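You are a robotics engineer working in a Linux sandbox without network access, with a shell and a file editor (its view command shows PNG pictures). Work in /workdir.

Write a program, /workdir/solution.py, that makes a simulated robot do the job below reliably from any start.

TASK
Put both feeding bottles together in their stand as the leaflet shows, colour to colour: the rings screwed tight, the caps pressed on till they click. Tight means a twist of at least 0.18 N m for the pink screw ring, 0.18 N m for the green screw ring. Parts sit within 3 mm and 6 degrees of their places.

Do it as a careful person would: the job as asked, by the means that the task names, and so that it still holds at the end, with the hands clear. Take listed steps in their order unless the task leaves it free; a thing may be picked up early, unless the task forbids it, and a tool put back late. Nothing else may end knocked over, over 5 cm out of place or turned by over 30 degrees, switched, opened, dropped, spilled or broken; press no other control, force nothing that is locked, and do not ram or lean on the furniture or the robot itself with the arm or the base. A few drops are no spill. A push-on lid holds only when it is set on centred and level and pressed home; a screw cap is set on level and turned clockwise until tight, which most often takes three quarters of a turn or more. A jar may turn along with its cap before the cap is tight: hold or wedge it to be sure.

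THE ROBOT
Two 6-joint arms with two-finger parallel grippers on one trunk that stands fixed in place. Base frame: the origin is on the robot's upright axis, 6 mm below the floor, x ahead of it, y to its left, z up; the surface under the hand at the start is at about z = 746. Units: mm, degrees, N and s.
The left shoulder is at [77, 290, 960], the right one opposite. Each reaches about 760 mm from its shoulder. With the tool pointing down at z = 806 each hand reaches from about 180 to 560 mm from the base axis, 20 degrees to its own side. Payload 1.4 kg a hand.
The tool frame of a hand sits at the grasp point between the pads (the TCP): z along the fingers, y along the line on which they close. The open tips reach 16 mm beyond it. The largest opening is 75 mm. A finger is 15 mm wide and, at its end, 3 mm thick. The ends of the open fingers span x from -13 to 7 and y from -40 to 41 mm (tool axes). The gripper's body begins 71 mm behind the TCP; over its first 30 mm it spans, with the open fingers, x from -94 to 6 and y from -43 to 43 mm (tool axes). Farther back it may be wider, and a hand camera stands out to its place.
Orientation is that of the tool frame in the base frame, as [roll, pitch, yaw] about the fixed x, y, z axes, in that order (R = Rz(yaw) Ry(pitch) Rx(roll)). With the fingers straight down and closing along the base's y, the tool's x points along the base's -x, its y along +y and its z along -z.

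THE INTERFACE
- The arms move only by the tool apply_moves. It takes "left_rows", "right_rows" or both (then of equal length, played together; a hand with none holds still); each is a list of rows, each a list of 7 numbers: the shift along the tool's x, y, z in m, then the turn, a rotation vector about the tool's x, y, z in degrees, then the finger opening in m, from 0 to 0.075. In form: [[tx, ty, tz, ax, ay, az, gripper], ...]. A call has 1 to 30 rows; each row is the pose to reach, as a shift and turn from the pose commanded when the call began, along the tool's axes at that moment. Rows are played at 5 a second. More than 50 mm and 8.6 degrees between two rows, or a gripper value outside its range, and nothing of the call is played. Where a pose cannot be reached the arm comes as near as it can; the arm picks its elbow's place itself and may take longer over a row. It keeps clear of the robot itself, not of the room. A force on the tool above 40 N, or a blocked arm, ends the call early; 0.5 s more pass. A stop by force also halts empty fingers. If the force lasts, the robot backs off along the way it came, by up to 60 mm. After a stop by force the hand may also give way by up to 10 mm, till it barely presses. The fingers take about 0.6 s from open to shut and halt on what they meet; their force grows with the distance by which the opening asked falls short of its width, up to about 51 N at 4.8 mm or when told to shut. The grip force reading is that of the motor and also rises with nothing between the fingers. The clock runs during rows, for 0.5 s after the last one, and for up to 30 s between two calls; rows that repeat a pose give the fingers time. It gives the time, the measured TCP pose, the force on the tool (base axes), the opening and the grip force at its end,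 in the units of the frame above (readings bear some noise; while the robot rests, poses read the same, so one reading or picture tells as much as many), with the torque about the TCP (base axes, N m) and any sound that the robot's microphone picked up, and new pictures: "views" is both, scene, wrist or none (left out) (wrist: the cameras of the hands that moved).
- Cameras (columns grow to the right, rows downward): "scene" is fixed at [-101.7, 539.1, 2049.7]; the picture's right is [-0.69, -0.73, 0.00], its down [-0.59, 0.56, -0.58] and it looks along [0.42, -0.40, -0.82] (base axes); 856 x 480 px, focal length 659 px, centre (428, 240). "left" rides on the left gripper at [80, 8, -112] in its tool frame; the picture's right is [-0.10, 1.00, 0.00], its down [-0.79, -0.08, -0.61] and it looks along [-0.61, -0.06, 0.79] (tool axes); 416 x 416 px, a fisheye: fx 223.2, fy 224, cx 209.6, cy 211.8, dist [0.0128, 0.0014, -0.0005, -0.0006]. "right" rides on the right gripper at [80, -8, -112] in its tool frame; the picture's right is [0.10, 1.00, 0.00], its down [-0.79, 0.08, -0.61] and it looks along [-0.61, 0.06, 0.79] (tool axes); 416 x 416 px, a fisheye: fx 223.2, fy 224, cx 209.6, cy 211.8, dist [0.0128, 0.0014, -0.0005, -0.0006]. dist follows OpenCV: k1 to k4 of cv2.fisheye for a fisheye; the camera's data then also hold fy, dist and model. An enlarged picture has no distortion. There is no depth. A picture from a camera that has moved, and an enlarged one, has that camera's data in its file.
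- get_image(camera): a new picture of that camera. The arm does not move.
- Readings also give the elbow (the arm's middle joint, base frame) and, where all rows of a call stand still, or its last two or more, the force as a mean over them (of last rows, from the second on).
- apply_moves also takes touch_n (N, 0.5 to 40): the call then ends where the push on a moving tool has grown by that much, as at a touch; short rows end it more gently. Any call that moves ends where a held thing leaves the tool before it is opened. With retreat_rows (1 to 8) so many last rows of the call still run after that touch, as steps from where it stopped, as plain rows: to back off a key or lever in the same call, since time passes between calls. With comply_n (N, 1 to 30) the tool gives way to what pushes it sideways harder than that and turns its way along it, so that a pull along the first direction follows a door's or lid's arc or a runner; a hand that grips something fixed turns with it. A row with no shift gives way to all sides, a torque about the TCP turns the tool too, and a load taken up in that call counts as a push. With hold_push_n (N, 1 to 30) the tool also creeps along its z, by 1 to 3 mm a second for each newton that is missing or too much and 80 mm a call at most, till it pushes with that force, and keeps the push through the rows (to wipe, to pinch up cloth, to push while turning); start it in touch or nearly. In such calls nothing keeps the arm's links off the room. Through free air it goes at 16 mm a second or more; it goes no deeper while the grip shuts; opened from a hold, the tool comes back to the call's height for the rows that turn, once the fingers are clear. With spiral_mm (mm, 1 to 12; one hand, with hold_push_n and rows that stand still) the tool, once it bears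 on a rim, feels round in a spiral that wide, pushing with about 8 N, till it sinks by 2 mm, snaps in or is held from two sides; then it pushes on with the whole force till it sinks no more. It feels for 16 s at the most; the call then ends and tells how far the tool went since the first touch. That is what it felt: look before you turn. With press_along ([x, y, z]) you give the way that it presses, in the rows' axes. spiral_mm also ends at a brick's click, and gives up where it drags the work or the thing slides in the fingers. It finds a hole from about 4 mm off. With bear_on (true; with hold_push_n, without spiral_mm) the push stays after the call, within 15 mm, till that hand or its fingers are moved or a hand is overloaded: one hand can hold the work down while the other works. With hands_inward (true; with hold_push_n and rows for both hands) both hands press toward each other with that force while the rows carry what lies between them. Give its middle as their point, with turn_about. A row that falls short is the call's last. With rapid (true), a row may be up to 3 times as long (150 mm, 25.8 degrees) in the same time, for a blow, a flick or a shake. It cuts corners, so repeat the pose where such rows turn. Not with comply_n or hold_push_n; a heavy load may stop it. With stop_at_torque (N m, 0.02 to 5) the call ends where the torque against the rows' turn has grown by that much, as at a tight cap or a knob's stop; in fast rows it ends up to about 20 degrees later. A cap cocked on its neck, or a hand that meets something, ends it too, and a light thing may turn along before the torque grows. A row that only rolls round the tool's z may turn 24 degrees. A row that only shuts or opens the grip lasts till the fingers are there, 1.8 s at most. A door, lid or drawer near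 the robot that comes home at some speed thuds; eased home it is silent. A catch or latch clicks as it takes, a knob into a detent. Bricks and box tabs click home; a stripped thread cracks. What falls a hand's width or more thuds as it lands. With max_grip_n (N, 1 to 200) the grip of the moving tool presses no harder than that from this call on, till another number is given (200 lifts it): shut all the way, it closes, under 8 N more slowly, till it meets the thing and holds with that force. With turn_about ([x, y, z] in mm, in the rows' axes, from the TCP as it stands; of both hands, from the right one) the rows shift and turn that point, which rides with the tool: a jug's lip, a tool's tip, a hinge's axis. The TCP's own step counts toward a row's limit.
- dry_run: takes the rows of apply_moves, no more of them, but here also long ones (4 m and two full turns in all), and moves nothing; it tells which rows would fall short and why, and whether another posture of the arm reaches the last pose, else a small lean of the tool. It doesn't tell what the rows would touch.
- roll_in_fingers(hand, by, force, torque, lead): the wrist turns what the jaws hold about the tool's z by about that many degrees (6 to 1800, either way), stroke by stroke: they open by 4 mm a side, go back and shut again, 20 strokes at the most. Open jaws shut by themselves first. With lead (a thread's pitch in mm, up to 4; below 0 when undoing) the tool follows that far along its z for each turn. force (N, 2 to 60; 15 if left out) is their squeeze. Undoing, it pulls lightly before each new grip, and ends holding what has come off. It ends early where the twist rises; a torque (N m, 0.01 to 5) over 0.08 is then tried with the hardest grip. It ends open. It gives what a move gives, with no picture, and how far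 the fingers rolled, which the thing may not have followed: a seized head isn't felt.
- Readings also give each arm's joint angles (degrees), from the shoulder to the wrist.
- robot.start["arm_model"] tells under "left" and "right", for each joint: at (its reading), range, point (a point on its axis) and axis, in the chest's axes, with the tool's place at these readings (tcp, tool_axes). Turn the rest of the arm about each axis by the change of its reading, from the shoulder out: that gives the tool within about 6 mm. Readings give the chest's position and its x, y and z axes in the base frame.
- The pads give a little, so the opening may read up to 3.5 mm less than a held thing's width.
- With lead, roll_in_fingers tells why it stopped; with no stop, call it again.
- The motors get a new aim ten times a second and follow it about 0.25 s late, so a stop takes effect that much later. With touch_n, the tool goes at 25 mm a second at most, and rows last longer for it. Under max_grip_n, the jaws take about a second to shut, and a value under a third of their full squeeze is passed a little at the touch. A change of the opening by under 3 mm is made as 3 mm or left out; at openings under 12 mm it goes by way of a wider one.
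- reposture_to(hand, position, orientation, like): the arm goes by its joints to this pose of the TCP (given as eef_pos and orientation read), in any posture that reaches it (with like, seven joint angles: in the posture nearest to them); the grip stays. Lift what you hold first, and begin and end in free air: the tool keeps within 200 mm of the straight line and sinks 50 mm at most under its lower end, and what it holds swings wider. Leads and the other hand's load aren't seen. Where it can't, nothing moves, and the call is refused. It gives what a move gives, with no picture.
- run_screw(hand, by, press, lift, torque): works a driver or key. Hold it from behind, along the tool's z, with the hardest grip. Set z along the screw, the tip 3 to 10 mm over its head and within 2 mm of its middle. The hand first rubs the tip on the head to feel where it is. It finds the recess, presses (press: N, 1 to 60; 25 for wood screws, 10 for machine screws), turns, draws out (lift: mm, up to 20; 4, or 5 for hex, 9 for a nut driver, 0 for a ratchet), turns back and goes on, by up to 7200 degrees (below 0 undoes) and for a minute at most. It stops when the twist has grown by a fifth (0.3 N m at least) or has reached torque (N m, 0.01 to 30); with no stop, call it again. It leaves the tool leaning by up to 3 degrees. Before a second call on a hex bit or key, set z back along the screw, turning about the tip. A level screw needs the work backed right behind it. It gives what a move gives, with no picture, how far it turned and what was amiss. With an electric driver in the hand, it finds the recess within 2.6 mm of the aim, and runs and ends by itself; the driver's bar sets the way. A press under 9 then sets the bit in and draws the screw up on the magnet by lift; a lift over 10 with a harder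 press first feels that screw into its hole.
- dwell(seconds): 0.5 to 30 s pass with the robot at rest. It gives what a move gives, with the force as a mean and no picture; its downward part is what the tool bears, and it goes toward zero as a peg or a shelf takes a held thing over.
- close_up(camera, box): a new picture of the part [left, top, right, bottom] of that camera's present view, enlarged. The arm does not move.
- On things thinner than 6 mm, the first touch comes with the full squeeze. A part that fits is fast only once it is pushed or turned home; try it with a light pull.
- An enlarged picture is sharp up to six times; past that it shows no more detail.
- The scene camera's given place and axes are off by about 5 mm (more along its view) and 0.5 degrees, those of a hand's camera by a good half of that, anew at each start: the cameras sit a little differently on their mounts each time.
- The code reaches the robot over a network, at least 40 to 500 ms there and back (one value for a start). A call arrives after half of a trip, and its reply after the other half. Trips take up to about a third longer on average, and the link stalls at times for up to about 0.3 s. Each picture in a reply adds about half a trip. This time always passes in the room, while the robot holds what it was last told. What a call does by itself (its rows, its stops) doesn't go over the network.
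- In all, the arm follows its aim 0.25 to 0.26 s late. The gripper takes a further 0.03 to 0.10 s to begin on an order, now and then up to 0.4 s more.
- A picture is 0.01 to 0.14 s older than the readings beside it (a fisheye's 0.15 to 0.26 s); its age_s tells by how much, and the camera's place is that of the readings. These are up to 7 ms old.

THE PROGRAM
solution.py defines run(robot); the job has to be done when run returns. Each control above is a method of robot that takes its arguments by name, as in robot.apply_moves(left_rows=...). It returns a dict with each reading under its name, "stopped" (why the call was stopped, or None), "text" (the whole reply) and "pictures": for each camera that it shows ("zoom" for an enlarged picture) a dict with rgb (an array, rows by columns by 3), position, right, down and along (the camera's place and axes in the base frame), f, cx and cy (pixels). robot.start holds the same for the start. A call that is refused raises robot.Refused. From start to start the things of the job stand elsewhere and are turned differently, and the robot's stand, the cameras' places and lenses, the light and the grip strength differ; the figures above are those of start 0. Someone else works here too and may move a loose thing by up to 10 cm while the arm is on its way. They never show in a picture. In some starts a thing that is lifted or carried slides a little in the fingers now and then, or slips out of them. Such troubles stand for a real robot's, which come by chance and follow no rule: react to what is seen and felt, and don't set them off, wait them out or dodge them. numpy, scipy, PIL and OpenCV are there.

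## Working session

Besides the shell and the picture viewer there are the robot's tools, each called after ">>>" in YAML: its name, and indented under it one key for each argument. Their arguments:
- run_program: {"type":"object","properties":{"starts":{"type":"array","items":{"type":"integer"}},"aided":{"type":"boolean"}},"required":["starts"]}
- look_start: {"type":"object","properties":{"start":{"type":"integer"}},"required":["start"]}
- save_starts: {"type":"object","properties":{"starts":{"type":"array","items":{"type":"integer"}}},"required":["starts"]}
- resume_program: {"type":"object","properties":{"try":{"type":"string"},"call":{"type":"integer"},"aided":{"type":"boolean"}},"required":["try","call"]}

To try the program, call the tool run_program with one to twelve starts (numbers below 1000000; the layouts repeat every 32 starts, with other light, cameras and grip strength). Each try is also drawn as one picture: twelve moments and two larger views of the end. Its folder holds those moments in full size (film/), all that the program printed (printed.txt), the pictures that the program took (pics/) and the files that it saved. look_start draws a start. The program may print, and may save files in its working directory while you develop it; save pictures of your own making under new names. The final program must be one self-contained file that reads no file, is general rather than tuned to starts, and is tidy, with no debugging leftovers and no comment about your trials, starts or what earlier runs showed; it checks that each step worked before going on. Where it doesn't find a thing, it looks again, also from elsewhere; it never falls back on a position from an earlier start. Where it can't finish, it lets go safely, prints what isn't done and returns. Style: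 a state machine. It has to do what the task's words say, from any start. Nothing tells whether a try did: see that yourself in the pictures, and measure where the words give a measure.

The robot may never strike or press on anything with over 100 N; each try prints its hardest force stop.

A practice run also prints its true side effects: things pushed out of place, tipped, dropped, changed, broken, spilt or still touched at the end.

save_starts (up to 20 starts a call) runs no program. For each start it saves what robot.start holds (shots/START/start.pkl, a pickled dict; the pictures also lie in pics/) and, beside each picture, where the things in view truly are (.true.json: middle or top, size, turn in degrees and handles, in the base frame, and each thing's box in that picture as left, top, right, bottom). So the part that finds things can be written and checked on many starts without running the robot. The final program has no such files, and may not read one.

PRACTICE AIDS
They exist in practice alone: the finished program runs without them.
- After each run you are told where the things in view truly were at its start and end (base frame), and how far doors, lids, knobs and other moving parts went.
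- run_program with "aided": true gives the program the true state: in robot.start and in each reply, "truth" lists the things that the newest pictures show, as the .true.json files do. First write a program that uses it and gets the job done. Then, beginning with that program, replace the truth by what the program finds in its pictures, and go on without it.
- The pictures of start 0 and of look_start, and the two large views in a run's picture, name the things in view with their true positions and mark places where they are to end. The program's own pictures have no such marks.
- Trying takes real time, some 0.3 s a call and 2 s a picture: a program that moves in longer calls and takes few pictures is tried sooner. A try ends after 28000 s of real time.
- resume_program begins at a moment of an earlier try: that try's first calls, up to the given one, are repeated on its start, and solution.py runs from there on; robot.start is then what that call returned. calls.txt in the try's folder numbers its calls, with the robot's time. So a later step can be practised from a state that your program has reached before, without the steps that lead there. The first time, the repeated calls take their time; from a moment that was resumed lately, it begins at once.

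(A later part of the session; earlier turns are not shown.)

View /workdir/view/a.png

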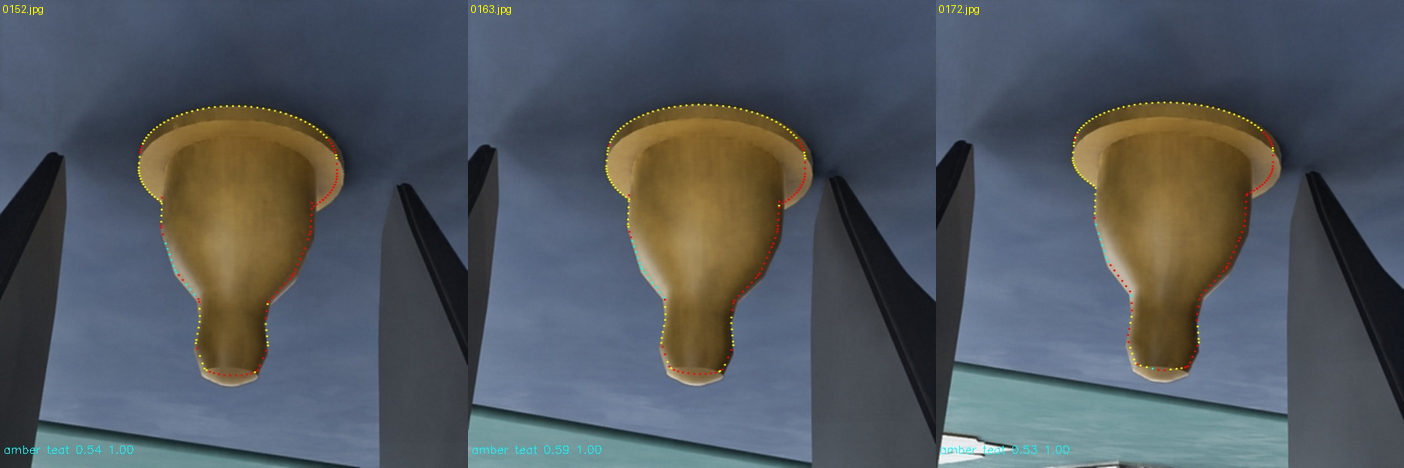

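```bash
cd /workdir && wc -l src/*.py dev/*.py tools/*.* && cat dev/build.sh && cat dev/hooks.py
```

```text
   117 src/10_geometry.py
   204 src/20_shapes.py
   251 src/30_vision.py
   160 src/40_kinematics.py
   164 src/50_arm.py
    33 src/55_parts.py
   244 src/60_world.py
   238 src/70_eyes.py
   257 src/80_planner.py
   347 src/90_job.py
   129 dev/hooks.py
    43 tools/ba0.py
    14 tools/ba1.py
    37 tools/ba2.py
    31 tools/ba3.py
    46 tools/campose.py
    29 tools/colstat.py
    14 tools/dplot.py
     7 tools/ed.py
    33 tools/fing.py
    14 tools/jan.py
    17 tools/k0.py
    10 tools/lay.py
    18 tools/layouts.py
    30 tools/layplot.py
    18 tools/lead.py
    23 tools/lead2.py
     2 tools/lg.sh
     8 tools/lib.py
    12 tools/mont.py
    49 tools/plan0.py
     1 tools/planall.sh
     1 tools/pr.sh
    18 tools/probe.py
    60 tools/prof2.py
    99 tools/proffit.py
     2 tools/sh.sh
     6 tools/trace.py
  2786 total
cd /workdir; cat src/*.py dev/hooks.py $2 > solution.py; python3 -m py_compile solution.py; [ -n "$1" ] && echo "$1" > dev/resume.txt; true
# ======== development hooks
import os, pickle, time, sys
np.set_printoptions(suppress=True, precision=1, linewidth=220)
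START = int(os.getcwd().split('start')[-1].split('_')[0])
LAYOUT = pickle.load(open('/workdir/shots/layouts.pkl', 'rb'))[START % 32]
class DEV: calls = 0; truth = None; log = open('log.txt', 'w'); moved = set(); aided = False; watch = False; verbose = False
def note(*a): print(DEV.calls, *a, file=DEV.log, flush=True)
def wrap(cls, name):
    def deco(f):
        old = getattr(cls, name); setattr(cls, name, lambda *a, **k: f(old, *a, **k))
    return deco
@wrap(Body, 'call')
def _(old, self, control, **k):
    DEV.calls += 1
    if control == 'apply_moves' and DEV.aided and DEV.watch: k['views'] = 'wrist'
    r = old(self, control, **k)
    if 'truth' in r: DEV.truth = r['truth']['things'] if isinstance(r['truth'], dict) else r['truth']
    ex = [l for l in r['text'].split('\n') if not l.startswith(('left_', 'right_', 'time_s', 'chest', 'left joints allow', 'right joints allow', 'picture', 'stops so far'))]
    if ex and control not in ('close_up', 'get_image'): note('   !!', control, [e[:200] for e in ex])
    return r
def true_error(thing, frame):
    c = apply(frame, thing.shape.middle); ts = [t for t in (DEV.truth or LAYOUT) if t['name'].endswith(thing.kind) and (thing.colour not in ('pink', 'green') or thing.colour in t['name'])]
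    if not ts: return ''
    t = min(ts, key=lambda t: norm(t['centre'] - c)); return f"err {c - t['centre']} tilt {angle_between(frame[:3, 2], Z):.0f}/{t['tilt']}"
@wrap(Eyes, '_view')
def _(old, self, arm, shot):
    v = old(self, arm, shot); v.number = DEV.calls; v.drawn = cv2.resize(shot['rgb'][..., ::-1], None, fx=1.5, fy=1.5); v.lines = 0; save_view(v); v.shot = {k: x for k, x in shot.items() if k != 'rgb'}; cv2.imwrite(f'v/{v.number:04d}.png', shot['rgb']); return v
def save_view(v): os.makedirs('v', exist_ok=True); cv2.imwrite(f'v/{v.number:04d}.jpg', v.drawn)
def draw_fit(v, thing, fit):
    if not hasattr(fit, 'trace') or getattr(fit, 'drawn', 0): return
    fit.drawn = 1; _, px, ok = fit.trace
    for u, a in zip(px, ok): cv2.circle(v.drawn, tuple(np.int32(((u + .5) * 1.5 - .5) * 16)), 12, (0, 255, 255) if a == 1 else (255, 255, 0) if a else (0, 0, 255), -1, 16, 4)
    v.lines += 1; cv2.putText(v.drawn, f'{thing} {fit.support:.2f} {fit.seen:.2f}', (4, 620 - 16 * v.lines), 0, .5, (255, 255, 0)); save_view(v)
@wrap(Eyes, 'fit')
def _(old, self, view, thing, *a, **k):
    TRACES.clear(); f = old(self, view, thing, *a, **k)
    if TRACES: f.trace = TRACES[0]
    return f
@wrap(Eyes, 'measure')
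def _(old, self, view, thing, *a, **k):
    f = old(self, view, thing, *a, **k)
    if not f.good and (f.seen > .6 or view.fisheye is None): note('   miss', thing, f'{f.support:.2f} {f.seen:.2f}'); draw_fit(view, thing, f)
    return f
@wrap(Eyes, '_fit_new')
def _(old, self, view, thing, tilt, guess):
    f = old(self, view, thing, tilt, guess)
    if view.fisheye is None and f.support > .6: note('     cand', thing, tilt, f'{f.support:.2f} {f.detail:.2f} {f.seen:.2f}')
    return f
@wrap(Belief, 'correct')
def _(old, self, slopes, miss, weight):
    DEV.surprise = miss @ np.linalg.solve(np.eye(6) + weight @ self.doubt_about(slopes), weight) @ miss
    return old(self, slopes, miss, weight)
@wrap(Eyes, 'learn')
def _(old, self, view, thing, fit):
    old(self, view, thing, fit); draw_fit(view, thing, fit)
    if view.fisheye is None or DEV.surprise > 12 or thing.kind == 'leaflet': note('   saw', view.arm.name[0], thing, f'{fit.support:.2f} {fit.seen:.2f} s{DEV.surprise:.0f}', thing.middle, true_error(thing, thing.pose))
@wrap(Thing, 'become')
def _(old, self, state):
    if state == LOST and self.state != HELD: note('   LOST', self)
    old(self, state)
@wrap(World, 'lay')
def _(old, self, thing, frame, tilt, *a): note('   FOUND', thing, tilt); old(self, thing, frame, tilt, *a)
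def report(world):
    for arm in world.arms: note(arm.name, np.array2string(np.delete(arm.errors, np.r_[12:18]), precision=2))
    note('table', round(world.table.height, 1), LAYOUT[0]['foot_top_z'][0])
    for t in world.things: note(' ', t, t.state, *((t.middle, true_error(t, t.pose)) if t.pose is not None else ()))

import zlib, io
def off(a, b): return step_between(b, a)
@wrap(Arm, 'settle')
def _(old, self, target, *a, **k):
    e, n = off(self.tool, target), DEV.calls; old(self, target, *a, **k); note('   settle', e, '->', off(self.tool, target), DEV.calls - n)
@wrap(Arm, 'line')
def _(old, self, target, *a, **k): old(self, target, *a, **k); note('   line', off(self.tool, target), 'F', self.wrench[:3])
@wrap(Arm, 'shut')
def _(old, self, *a): old(self, *a); note('   shut', self.opening)
@wrap(Arm, 'follow')
def _(old, self, path, *a, **k):
    old(self, path, *a, **k)
    if DEV.state in (State.TIGHTEN, State.PRESS, State.SCREW):
        o = DEV.job.world.other(self)
        note('   follow', off(self.tool, self.base @ tool_frame(path[-1])), 'lead', self.command - self.readings, 'W', self.wrench * [1, 1, 1, 10, 10, 10], *((o.wrench * [1, 1, 1, 10, 10, 10], o.command - o.readings) if DEV.state == State.TIGHTEN else ()))
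@wrap(Eyes, 'find_in_hand')
def _(old, self, view):
    arm = view.arm; h = arm.hold; DEV.fits = []; r = old(self, view); f = max(DEV.fits[-len(arm.load.part.squashes):] if r else DEV.fits, key=lambda f: f.merit); draw_fit(view, arm.load, f)
    P = shift(apply(inverse(h), PAD))
    note('   in hand', r, arm.load, f'{f.support:.2f} {f.seen:.2f}', [f is g for g in DEV.fits].index(True), off(arm.hold @ P, h @ P), true_error(arm.load, arm.load.pose) if DEV.aided else ''); return r
@wrap(Eyes, 'find_at')
def _(old, self, view, thing, frame):
    DEV.fits = []; r = old(self, view, thing, frame)
    if not r: draw_fit(view, thing, DEV.fits[0])
    P = shift(thing.part.holds[0] * Z)
    note('   find_at', r, thing, [f'{f.support:.2f} {f.seen:.2f}' for f in DEV.fits], off(thing.pose @ P, frame @ P)); return r
DEV.fits = []; DEV.state = None
@wrap(Eyes, 'fit')
def _(old, self, *a, **k): f = old(self, *a, **k); DEV.fits = DEV.fits[-40:] + [f]; return f
DEV.cases = open('cases.pkl', 'wb')
@wrap(Eyes, 'fit')
def _(old, self, view, thing, guess, doubt, shape=None):
    f = old(self, view, thing, guess, doubt, shape); w = self.world; fr = sys._getframe(); names = []
    while fr: names.append(fr.f_code.co_name); fr = fr.f_back
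    pickle.dump(dict(n=view.number, shot=view.shot, place=view.place, tint=view.table_tint, i=w.things.index(thing), guess=guess, doubt=doubt, share=shape and shape.factors[1], why=[n for n in names if n not in ('_', '<lambda>', '<genexpr>')][:3],
                     things=[(t.pose, t.state) for t in w.things], arms=[(a.base, a.angles, a.opening) for a in w.arms], fit=(f.pose, f.support, f.seen)), DEV.cases); DEV.cases.flush(); return f
class Pk(pickle.Pickler):
    def persistent_id(s, o):
        if o is DEV.robot: return ('robot',)
        if isinstance(o, type) and globals().get(o.__name__) is o and o.__module__ == Job.__module__: return ('cls', o.__name__)
        if isinstance(o, np.ndarray) and o.size > 100000: return ('img', o.shape)
class Unpk(pickle.Unpickler):
    def persistent_load(s, p): return DEV.robot if p[0] == 'robot' else globals()[p[1]] if p[0] == 'cls' else np.zeros(p[1], np.float32)
_print = print
def print(*a, **k):
    if 'file' not in k: note('PRINT', *a); a = (DEV.calls,) + a
    _print(*a, **k)
@wrap(Job, 'step')
def _(old, self, state):
    os.makedirs('st', exist_ok=True); b = io.BytesIO(); Pk(b).dump((self, state, DEV.calls)); open(f'st/{DEV.calls:04d}_{state.name}', 'wb').write(zlib.compress(b.getvalue(), 1))
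    DEV.state, m = state, self.move
    extra = (m.arm.name, m.thing, 'to', m.support or m.rest[:3, 3], f'cost {m.cost:.0f} alpha {np.degrees(np.arctan2(-m.grip[2, 0], -m.grip[2, 2])):.0f} h {apply(m.grip, PAD)[2]:.0f}', m.arm.angles_for(m.thing.pose @ m.grip).round(), f'turned {m.thing.turned:.0f} proud {m.thing.proud:.1f}' * (m.thing.state == SEATED)) if state == State.PICK else ()
    note(state.name, *extra); return old(self, state)
def run(robot):
    DEV.robot = robot; DEV.aided = 'truth' in robot.start
    if robot.start['time_s'] > 0:
        import glob
        job, state, DEV.calls = Unpk(io.BytesIO(zlib.decompress(open(glob.glob('/workdir/runs/' + open('/workdir/dev/resume.txt').read().strip())[0], 'rb').read()))).load()
    else: job, state = Job(robot), State.SURVEY
    DEV.job = job
    try: job.run(state)
    finally: report(job.world); note('cpu', time.process_time())
```

```bash
cd /workdir && cat src/10*.py src/20*.py
```

```text
import itertools
from contextlib import suppress
from dataclasses import dataclass, field
from enum import Enum, auto
from functools import cached_property

import cv2
import numpy as np
from scipy.ndimage import distance_transform_edt, gaussian_filter1d
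from scipy.sparse.csgraph import dijkstra
from scipy.spatial import ConvexHull
from scipy.spatial.distance import cdist
from scipy.spatial.transform import Rotation

# ---------------------------------------------------------------- geometry (mm, degrees)

X, Y, Z = np.eye(3)
norm = np.linalg.norm


def unit(v):
    return v / np.maximum(norm(v, axis=-1, keepdims=True), 1e-9)


def turn(vector):
    """Rotation matrix of a rotation vector."""
    return cv2.Rodrigues(np.radians(np.asarray(vector, float)))[0]


def turn_of(matrix):
    """Rotation vector of a rotation matrix or pose."""
    return Rotation.from_matrix(matrix[:3, :3]).as_rotvec(degrees=True)


def pose(rotation=np.eye(3), position=(0, 0, 0)):
    """A pose as a 4 by 4 matrix, or many of them."""
    result = np.zeros(np.broadcast_shapes(np.shape(rotation)[:-2], np.shape(position)[:-1]) + (4, 4))
    result[..., :3, :3], result[..., :3, 3], result[..., 3, 3] = rotation, position, 1
    return result


def spin(axis, angles):
    """The pose turned about an axis by an angle, or by each of many angles."""
    radians, cross = np.radians(angles)[..., None, None], np.cross(np.eye(3), axis)
    return pose(np.eye(3) + np.sin(radians) * cross + (1 - np.cos(radians)) * (cross @ cross))


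def shift(vector):
    return pose(position=vector)


def raised(frame, height):
    return shift(height * Z) @ frame


def inverse(frame):
    return pose(frame[:3, :3].T, -frame[:3, :3].T @ frame[:3, 3])


def apply(frame, points):
    """Points given in a frame, or in each of many frames, seen from outside."""
    origin = frame[:3, 3] if frame.ndim == 2 else frame[..., None, :3, 3]
    return np.asarray(points) @ np.swapaxes(frame[..., :3, :3], -1, -2) + origin


def about(point, vector):
    """The motion that turns by a rotation vector about a point."""
    rotation = turn(vector)
    return pose(rotation, point - rotation @ point)


def nudged(frame, step):
    """A pose shifted by step[:3] and turned about its origin by step[3:], in the outer axes."""
    return pose(turn(step[3:6]) @ frame[:3, :3], frame[:3, 3] + step[:3])


def step_between(start, end):
    """The step that nudges one pose into another."""
    return np.r_[end[:3, 3] - start[:3, 3], turn_of(end[:3, :3] @ start[:3, :3].T)]


def alike(a, b, distance, angle):
    """Whether two poses differ by less than that."""
    step = step_between(a, b)
    return norm(step[:3]) < distance and norm(step[3:]) < angle


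def lever(offset):
    """Changes a step about one point into the same step about a point at that offset."""
    result = np.eye(6)
    result[:3, 3:] = np.radians(np.cross(np.eye(3), offset).T)
    return result


def doubt_of(*deviations):
    """The covariance of independent errors."""
    return np.diag(np.square(np.hstack(deviations), dtype=float))


def angle_between(a, b):
    return np.degrees(np.arctan2(norm(np.cross(a, b)), np.dot(a, b)))


def swing(a, b):
    """The shortest rotation vector that takes direction a to direction b."""
    return unit(np.cross(a, b)) * angle_between(a, b)


def heading(vector):
    return np.degrees(np.arctan2(vector[..., 1], vector[..., 0]))


def circle(radius, height, count=24):
    a = np.linspace(0, 2 * np.pi, count, endpoint=False)
    return np.c_[radius * np.cos(a), radius * np.sin(a), np.full(count, float(height))]


# ---------------------------------------------------------------- shapes of the parts

PAINT, GLASS, HOLLOW = "paint", "glass", "hollow"


@dataclass
class Outline:
    """Points on the edges of a shape, the edges' directions, and the ways out of the shape."""
    points: np.ndarray
    tangents: np.ndarray
    outward: np.ndarray
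    colours: np.ndarray

    def part(self, keep):
        return Outline(self.points[keep], self.tangents[keep], self.outward[keep], self.colours[keep])

    @staticmethod
    def joined(pieces):
        points, tangents, outward, colours = zip(*pieces)
        names = np.repeat(colours, [len(p) for p in points])
        return Outline(np.vstack(points), np.vstack(tangents), np.vstack(outward), names)


class Lathe:
    """A solid of revolution, given as corners (radius, height, kind of the face that follows)."""
    CELL, BORDER = 0.25, 20

    def __init__(self, *corners, rests):
        self.profile = np.array([c[:2] for c in corners], float)
        self.faces = [c[2] if len(c) > 2 else PAINT for c in corners[:-1]]
        self.rests = rests
        self.radius, self.height = self.profile.max(axis=0)
        self.middle = np.array([0, 0, self.height / 2])
        self.size = np.hypot(self.radius, self.height / 2)
        rims = np.array([circle(r, z, 16) for r, z in self.profile])
        self.corners = rims.reshape(-1, 3)
        self.pieces = np.concatenate([rims[:-1], rims[1:]], axis=1)
        self.painted = self.pieces[np.array(self.faces) == PAINT]
        cells = np.int32(np.round((self.profile + [0, self.BORDER]) / self.CELL))
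        section = cv2.fillPoly(np.zeros(cells.max(axis=0)[::-1] + int(self.BORDER / self.CELL), np.uint8), [cells], 1)
        self.distances = np.float32(self.CELL * (distance_transform_edt(1 - section) - distance_transform_edt(section)))

    def distance(self, points):
        """How far points lie outside the solid; below zero inside it."""
        spots = np.stack([points[..., 2] + self.BORDER, np.hypot(points[..., 0], points[..., 1])]) / self.CELL + 0.5
        row, column = (np.clip(spot, 0, count - 1) for spot, count in zip(spots, self.distances.shape))
        near = self.distances[row.astype(int), column.astype(int)]
        return np.copysign(np.hypot(near, self.CELL * np.hypot(spots[0] - row, spots[1] - column)), near)

    def radius_at(self, height):
        inside = self.distances[int(round((height + self.BORDER) / self.CELL))] < 0
        return self.CELL * np.flatnonzero(inside).max()

    @cached_property
    def skin(self):
        """Points spread over the surface."""
        heights = np.linspace(0.5, self.height - 0.5, int(self.height / 11) + 2)
        return np.vstack([circle(self.radius_at(z), z, int(self.radius_at(z) / 4) + 2) for z in heights])

    def outline(self, eye, colour, spacing):
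        """The edges that show from the point eye."""
        radii, heights = self.profile.T
        ways = unit(np.diff(self.profile, axis=0))
        normals = np.c_[ways[:, 1], -ways[:, 0]]
        distance, bearing = np.hypot(eye[0], eye[1]), np.arctan2(eye[1], eye[0])
        pieces = []

        def spun(vector, angles):
            vector = np.broadcast_to(vector, (len(angles), 2))
            return np.stack([vector[:, 0] * np.cos(angles), vector[:, 0] * np.sin(angles), vector[:, 1]], axis=1)

        def faces_eye(i, angles):
            return normals[i, 0] * (distance * np.cos(angles - bearing) - radii[i]) + normals[i, 1] * (eye[2] - heights[i]) > 0

        for i in range(1, len(radii) - 1):
            before, after = self.faces[i - 1], self.faces[i]
            angles = np.arange(0, 2 * np.pi, min(spacing / radii[i], 0.5))
            first, second = faces_eye(i - 1, angles), faces_eye(i, angles)
            if before == after == HOLLOW or ways[i] @ normals[i - 1] > 0.01:
                continue
            if after == HOLLOW:
                shown, outward, name = first, ways[i - 1], "any"
            elif before == HOLLOW:
                shown, outward, name = second, -ways[i], "any"
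            elif before != after:
                shown, outward, name = first & second, ways[i - 1] if before == PAINT else -ways[i], colour
            else:
                shown, outward, name = first != second, normals[i - 1] + normals[i], colour if after == PAINT else "any"
            angles = angles[shown]
            pieces.append((spun(self.profile[i], angles), spun([1, 0], angles + np.pi / 2), spun(outward, angles), name))
        for i in np.flatnonzero(normals[:, 0] > 0.01):
            cosine = (radii[i] - normals[i, 1] * (eye[2] - heights[i]) / normals[i, 0]) / max(distance, 1e-6)
            for angle in bearing + np.arccos(cosine) * np.array([1, -1]) if abs(cosine) < 1 else ():
                start, end = spun(self.profile[i:i + 2], [angle, angle])
                count = int(norm(np.cross(end - start, unit(eye - start))) / spacing)
                along, angles = start + np.outer((np.arange(count) + 0.5) / count, end - start), np.full(count, angle)
                pieces.append((along, spun(ways[i], angles), spun(normals[i], angles), colour if self.faces[i] == PAINT else "any"))
        edges = Outline.joined(pieces)
        steps = np.arange(1.5, max(self.height, 50), 2.0)[:, None] * unit(eye - edges.points)[:, None]
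        covered = self.distance(edges.points[:, None] + steps).min(axis=1) < -0.4
        if GLASS not in self.faces:
            covered |= (self.distance(edges.points[:, None] - steps).min(axis=1) < -0.4) & (edges.colours != "any")
        return edges.part(~covered)


class Squashed:
    """A soft shape that the fingers have narrowed along its y axis."""

    def __init__(self, shape, share):
        self.shape, self.factors = shape, np.array([1, share, 1])
        self.middle, self.size = shape.middle, shape.size

    def outline(self, eye, colour, spacing):
        edges = self.shape.outline(eye / self.factors, colour, spacing)
        return Outline(edges.points * self.factors, edges.tangents * self.factors, edges.outward, edges.colours)


class Convex:
    """The convex solid round some corners."""
    rests = (0,)

    def __init__(self, corners):
        self.corners = np.array(corners, float)
        self.hull = ConvexHull(self.corners)
        self.planes = np.unique(np.round(self.hull.equations, 4), axis=0)
        self.middle = (self.corners.min(axis=0) + self.corners.max(axis=0)) / 2
        self.size = norm(self.corners - self.middle, axis=1).max()
        self.pieces = self.painted = self.corners[None]

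    def distance(self, points):
        return (points @ self.planes[:, :3].T + self.planes[:, 3]).max(axis=-1)

    def border(self, eye):
        """The ends of the edges that bound the solid as seen from the point eye."""
        facing = self.hull.equations @ np.r_[eye, 1] > 0
        return [self.corners[np.delete(self.hull.simplices[i], k)]
                for i in np.flatnonzero(facing) for k in range(3) if not facing[self.hull.neighbors[i, k]]]

    def outline(self, eye, colour, spacing):
        border, pieces = self.border(eye), []
        for start, end in border:
            count = int(norm(end - start) / spacing) + 1
            points = start + np.outer((np.arange(count) + 0.5) / count, end - start)
            pieces.append((points, np.tile(unit(end - start), (count, 1)), unit(points - np.mean(border, axis=(0, 1))), colour))
        return Outline.joined(pieces)


class LeafletShape(Convex):
    """A board that leans back along its x axis. Only its lower part shows against the table."""
    HALF_WIDTH, DEPTH, TOP = 210, 193, np.array([142, 0, 265])

    def __init__(self):
        super().__init__([point + side * self.HALF_WIDTH * Y for point in (0 * X, self.DEPTH * X, self.TOP) for side in (1, -1)])

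    def border(self, eye):
        left, right = self.HALF_WIDTH * Y, -self.HALF_WIDTH * Y
        return [(left, right), (left, left + 0.4 * self.TOP), (right, right + 0.4 * self.TOP)]


class StandShape(Convex):
    """The wooden stand: its x axis runs from the pink hole to the green one."""
    HOLES = {"pink": -52 * X, "green": 52 * X}
    MARK_RADII = (29.5, 37.0)
    RADIUS, HEIGHT = 47.0, 36.0

    def __init__(self):
        super().__init__(np.vstack([circle(self.RADIUS, z, 16) + hole for hole in self.HOLES.values() for z in (0, self.HEIGHT)]))

    def outline(self, eye, colour, spacing):
        pieces = []
        for (name, hole), (radius, way) in itertools.product(self.HOLES.items(), zip(self.MARK_RADII, (-1, 1))):
            radial = circle(1, 0, max(12, int(6.3 * radius / spacing)))
            pieces.append((hole + radius * radial + self.HEIGHT * Z, np.cross(Z, radial), way * radial, name))
        return Outline.joined(pieces)


def box(*spans):
    return Convex(list(itertools.product(*spans)))


# The rests are the tilts of a part's axis at which it can stand or lie on the table.
SHAPES = {
    "stand": StandShape(),
    "leaflet": LeafletShape(),
    "block": box((-60, 60), (-28, 28), (0, 36)),
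    "bottle": Lathe((0, 0, GLASS), (23.5, 0, GLASS), (26, 2.5, GLASS), (26.15, 60, PAINT), (26.15, 92, GLASS),
                    (26, 98, GLASS), (23.7, 104, GLASS), (17.5, 111, GLASS), (18, 114, GLASS), (18, 126, GLASS),
                    (15.8, 126, HOLLOW), (15.8, 110, HOLLOW), (0, 110), rests=(0, 90, 180)),
    "tube": Lathe((0, 0), (3.8, 0), (5, 2), (5, 80), (14.6, 92), (15, 98), (18, 98), (18, 104), (9.5, 104),
                  (9.2, 108.7), (7.5, 112), (5.3, 112, HOLLOW), (5.3, 106, HOLLOW), (0, 106), rests=(82.3,)),
    "teat": Lathe((0, 0), (18, 0), (18, 2.6), (13.7, 2.6), (13.2, 13.5), (12.6, 15.5), (10.5, 20.9), (5.9, 26.7),
                  (5.5, 30.6), (6, 34.9), (4.5, 38.8), (0, 40), rests=(0, 110.4)),
    "ring": Lathe((19, 20.5, HOLLOW), (19, 0), (24.4, 0), (24.4, 16.2), (22, 16.2), (22, 21.8), (20.8, 23.5),
                  (14, 23.5, HOLLOW), (14, 20.5, HOLLOW), (19, 20.5), rests=(0, 90, 180)),
    "cap": Lathe((0, 0), (25, 0), (25, 28.4), (22.6, 40.3), (17.2, 48.9), (0, 50), rests=(0, 90, 101.4, 180)),
}


def resting(shape, tilt, bearing):
    """The pose of a shape that rests on the plane z = 0 with its middle over the origin."""
    frame = spin(Z, bearing) @ spin(Y, tilt)
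    return shift(-np.r_[apply(frame, shape.middle)[:2], apply(frame, shape.corners)[:, 2].min()]) @ frame
```

```bash
cd /workdir && cat src/30*.py
```

```text
# ---------------------------------------------------------------- pictures

# Each colour is a stretch in the plane (log R/G, log B/G), measured from the colour of the table.
COLOURS = {
    "table": ((-0.03, 0.04), (0.02, -0.04)),
    "grey": ((0.08, -0.14), (0.17, -0.27)),
    "pink": ((0.34, -0.11), (1.50, 0.42)),
    "green": ((-0.16, -0.48), (-1.30, -1.20)),
    "blue": ((-0.25, 0.10), (-1.30, 0.70)),
    "amber": ((0.27, -0.62), (0.52, -1.50)),
    "wood": ((0.27, -0.43), (0.60, -0.88)),
}
TINT_RANGE, TINT_CELLS = 1.6, 256
import collections; TRACES = collections.deque(maxlen=1)  # DEBUG


def colour_tables():
    """For each colour, how surely a tint belongs to it."""
    axis = np.linspace(-TINT_RANGE, TINT_RANGE, TINT_CELLS)
    grid = np.stack(np.meshgrid(axis, axis, indexing="ij"), axis=-1)
    weights = {}
    for name, ends in COLOURS.items():
        start, way = np.array(ends[0]), np.subtract(ends[1], ends[0])
        share = np.clip((grid - start) @ way / (way @ way), 0, 1)
        weights[name] = np.exp(-norm(grid - start - share[..., None] * way, axis=-1) / 0.025)
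    total = sum(weights.values())
    return {name: np.float32(weight / total) for name, weight in weights.items()}


COLOUR_TABLES = colour_tables()


def tints_of(rgb):
    logs = np.log(cv2.GaussianBlur(np.float32(rgb), (0, 0), 0.7) + 6)
    return np.dstack([logs[..., 0] - logs[..., 1], logs[..., 2] - logs[..., 1]])


def commonest_tint(rgb, pixels):
    tints = sample(tints_of(rgb), pixels)
    alike = norm(tints[:, None] - tints, axis=2) < 0.06
    return np.median(tints[alike[np.argmax(alike.sum(axis=1))]], axis=0)


def sample(image, pixels):
    flat = np.float32(pixels.reshape(pixels.shape[0], -1, 2))
    values = cv2.remap(image, flat, None, cv2.INTER_LINEAR, borderMode=cv2.BORDER_REPLICATE)
    return values.reshape(pixels.shape[:-1] + image.shape[2:])


class Picture:
    """A picture with its lens and the pose of its camera (x right, y down, z along the view)."""

    def __init__(self, shot, place, table_tint):
        self.rgb = np.float32(shot["rgb"])
        self.focal = np.array([shot["f"], shot.get("fy", shot["f"])])
        self.centre = np.array([shot["cx"], shot["cy"]]) - 0.5
        self.fisheye = shot.get("dist")
        self.place, self.table_tint = place, table_tint
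        self._colours = {}

    @cached_property
    def _cells(self):
        scaled = (tints_of(self.rgb) - self.table_tint + TINT_RANGE) / (2 * TINT_RANGE) * (TINT_CELLS - 1)
        return np.clip(scaled + 0.5, 0, TINT_CELLS - 1).astype(int)

    def colour(self, name):
        """How surely each pixel has that colour."""
        if name not in self._colours:
            self._colours[name] = COLOUR_TABLES[name][self._cells[..., 0], self._cells[..., 1]]
        return self._colours[name]

    def _bend(self, angle):
        k1, k2, k3, k4 = self.fisheye
        square = np.minimum(angle * angle, 2.5)
        return 1 + square * (k1 + square * (k2 + square * (k3 + square * k4)))

    def project(self, points):
        local = (points - self.place[:3, 3]) @ self.place[:3, :3]
        if self.fisheye is None:
            return local[..., :2] / np.maximum(local[..., 2:], 5.0) * self.focal + self.centre
        off_axis = np.hypot(local[..., :1], local[..., 1:2]) + 1e-9
        angle = np.arctan2(off_axis, local[..., 2:])
        return local[..., :2] * (angle * self._bend(angle) / off_axis) * self.focal + self.centre

    def rays(self, pixels):
        flat = (pixels - self.centre) / self.focal
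        radius = norm(flat, axis=-1, keepdims=True) + 1e-9
        angle = np.arctan(radius) if self.fisheye is None else radius / self._bend(radius / self._bend(radius))
        return np.concatenate([flat / radius * np.sin(angle), np.cos(angle)], axis=-1) @ self.place[:3, :3].T

    def on_level(self, pixels, height):
        """Where the rays through these pixels meet a level plane."""
        rays = self.rays(pixels)
        return self.place[:3, 3] + rays * (height - self.place[2, 3]) / np.minimum(rays[..., 2:], -1e-3)

    def scale(self, point):
        """Pixels per mm near a point."""
        local = (point - self.place[:3, 3]) @ self.place[:3, :3]
        return self.focal[0] / max(local[2] if self.fisheye is None else norm(local), 20)

    def shows(self, pixels):
        """Which pixels lie in the picture."""
        inside = ((pixels > 3) & (pixels < np.array(self.rgb.shape[1::-1]) - 4)).all(axis=-1)
        if self.fisheye is not None:
            inside &= norm((pixels - self.centre) / self.focal, axis=-1) < 1.06
        return inside

    def cover(self, pieces):
        """A mask of the pixels that these convex pieces cover."""
        mask = np.zeros(self.rgb.shape[:2], np.uint8)
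        if ((pieces - self.place[:3, 3]) @ self.place[:3, 2]).min() > 5:
            for piece in np.int32(np.clip(self.project(pieces), -8000, 8000) * 4):
                cv2.fillConvexPoly(mask, cv2.convexHull(piece), 1, shift=2)
        return mask


# ---------------------------------------------------------------- fitting a shape to a picture

# What an edge counts for that shows, but not by the part's colour.
UNCOLOURED = 0.7


@dataclass
class Fit:
    """A pose found in a picture.

    The weight is the inverse covariance of a step that nudges it. Of the coloured outline, the share
    seen was in view and the share support was found; detail also counts the edges without a colour.
    """
    pose: np.ndarray
    weight: np.ndarray
    support: float = 0.0
    detail: float = 0.0
    seen: float = 0.0

    @property
    def good(self):
        return self.support > 0.62 and self.seen > 0.15

    @property
    def merit(self):
        return (0.8 * self.support + 0.2 * self.detail) * min(1, self.seen + 0.3)


def trace(picture, frame, edges):
    """Points of an outline in the room and in the picture, with its normals in the picture."""
    points = apply(frame, edges.points)
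    pixels = picture.project(points)
    along = picture.project(points + 0.1 * edges.tangents @ frame[:3, :3].T) - pixels
    outward = picture.project(points + 0.1 * edges.outward @ frame[:3, :3].T) - pixels
    normals = unit(along[:, ::-1] * [1, -1])
    return points, pixels, normals * np.where((normals * outward).sum(axis=1) < 0, -1, 1)[:, None]


def best_slide(picture, pixels, normals, colours, reach, stride):
    """The shift in the picture that lays an outline best on the borders of its colours."""
    steps = np.arange(-np.ceil(reach / stride), np.ceil(reach / stride) + 1) * stride
    slides = np.stack(np.meshgrid(steps, steps), axis=-1).reshape(-1, 2)
    score = np.zeros(len(slides))
    for name in set(colours) - {"any"}:
        chosen = colours == name
        share = cv2.GaussianBlur(picture.colour(name), (0, 0), stride / 2)
        spots, across = pixels[chosen][:, None] + slides, stride * normals[chosen][:, None]
        score += np.maximum(sample(share, spots - across) - sample(share, spots + across), 0).sum(axis=0)
    return slides[np.argmax(score * (1 - 0.25 * (norm(slides, axis=1) / reach) ** 2))]


def find_edges(picture, pixels, normals, colours, reach):
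    """How far along its normal each edge truly lies, and how surely it was found there."""
    offsets, found = np.zeros(len(pixels)), np.zeros(len(pixels), bool)
    stride = max(1.0, reach / 10)
    steps = np.arange(-np.ceil(reach / stride) - 3, np.ceil(reach / stride) + 4) * stride
    for name in set(colours) - {"any"}:
        chosen = colours == name
        share = sample(picture.colour(name), pixels[chosen][:, None] + normals[chosen][:, None] * steps[:, None])
        means = (share[:, :-2] + share[:, 1:-1] + share[:, 2:]) / 3
        fall = means[:, :-4] - means[:, 4:]
        best = np.argmax(fall * np.exp(-0.3 * (steps[3:-3] / reach) ** 2), axis=1)
        offsets[chosen], found[chosen] = steps[3:-3][best], fall[np.arange(len(best)), best] > 0.4
    if reach < 4:
        offsets *= found
        steps = np.arange(-5, 5.1, 0.5)
        values = sample(picture.rgb, pixels[:, None] + normals[:, None] * (offsets[:, None] + steps)[..., None])
        slopes = gaussian_filter1d(values, 1.5, axis=1, order=1)
        hues = slopes - np.where(colours == "any", 0, 0.6)[:, None, None] * slopes.mean(axis=2, keepdims=True)
        strength = norm(hues, axis=2)
        best = 5 + np.argmax(strength[:, 5:-5], axis=1)
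        before, peak, after = (strength[np.arange(len(best)), best + k] for k in (-1, 0, 1))
        offsets += steps[best] + np.clip(0.25 * (before - after) / (before - 2 * peak + after - 1e-9), -0.5, 0.5)
        found = (peak >= np.maximum(before, after)) * np.where(found, peak > 1, UNCOLOURED * (peak > 3))
    return offsets, found


def edge_slopes(picture, frame, points, pixels, normals):
    """How each edge moves along its normal when the pose is nudged."""
    moves = np.stack([((picture.project(points + 0.05 * axis) - pixels) * normals).sum(axis=1) / 0.05 for axis in (X, Y, Z)], axis=1)
    return np.c_[moves, np.radians(np.cross(points - frame[:3, 3], moves))]


def fit_shape(picture, shape, colour, guess, doubt, hidden):
    """Fits a shape near a guessed pose with that covariance. hidden(points) tells which points can't be seen."""
    middle = apply(guess, shape.middle)
    scale = picture.scale(middle)

    def visible_edges(frame):
        edges = shape.outline(apply(inverse(frame), picture.place[:3, 3]), colour, max(1.0, 2.0 / scale))
        points = apply(frame, edges.points)
        shown = picture.shows(picture.project(points)) & ~hidden(points)
        return edges.part(shown), (shown & (edges.colours != "any")).sum() / max((edges.colours != "any").sum(), 1)

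    frame = guess
    edges, seen = visible_edges(frame)
    if len(edges.points) < 10:
        return Fit(guess, np.zeros((6, 6)))
    few = edges.part(slice(None, None, len(edges.points) // 80 + 1))
    points, pixels, normals = trace(picture, frame, few)
    slopes = edge_slopes(picture, frame, points, pixels, normals)
    reach = 2.8 * np.sqrt((slopes @ doubt * slopes).sum(axis=1).max())
    stride = max(2.0, 2.5 * scale, reach / 16)
    if reach > 3 * stride:
        slide = best_slide(picture, pixels, normals, few.colours, reach, stride)
        moves = (picture.project(middle + np.eye(3)) - picture.project(middle)).T @ lever(middle - guess[:3, 3])[:3]
        frame = nudged(guess, doubt @ moves.T @ np.linalg.solve(moves @ doubt @ moves.T + np.eye(2), slide))
        reach = 3 * stride
    reaches = [3.0, 3.0, 3.0]
    while reaches[0] < 0.8 * reach:
        reaches.insert(0, reaches[0] * 1.6)
    prior = np.diag(1 / np.r_[np.ones(6), 0.15, 0.4] ** 2)
    prior[:6, :6] = np.linalg.inv(doubt)
    for count, reach in enumerate(reaches):
        if count == len(reaches) - 2:
            edges, seen = visible_edges(frame)
        plain = edges.colours == "any"
        if (~plain).sum() < 10:
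            return Fit(guess, np.zeros((6, 6)))
        points, pixels, normals = trace(picture, frame, edges)
        offsets, found = find_edges(picture, pixels, normals, edges.colours, reach)
        slopes = np.c_[edge_slopes(picture, frame, points, pixels, normals), ~plain, plain]
        noise = max(reach / 3 - 0.5, 0.5) * np.sqrt(max(1, len(pixels) / 80)) * np.where(plain, 2, 1)
        step = np.zeros(8)
        for tolerance in (reach / 2, reach / 4, reach / 5):
            weights = found / (1 + ((offsets - slopes @ step) / tolerance) ** 2) ** 2 / noise ** 2
            weight = slopes.T @ (weights[:, None] * slopes)
            step = np.linalg.solve(weight + prior, slopes.T @ (weights * offsets) + prior @ np.r_[step_between(frame, guess), 0, 0])
        frame = nudged(frame, step)
    agree = found * (abs(offsets - slopes @ step) < max(0.9, 0.45 * scale))
    weight = weight[:6, :6] - weight[:6, 6:] @ np.linalg.solve((weight + prior)[6:, 6:], weight[6:, :6])
    TRACES.append((picture, pixels, agree))  # DEBUG
    return Fit(frame, weight, min(agree[~plain].mean(), 2 * (agree[~plain] == 1).mean()), (agree > 0).mean(), seen)
```

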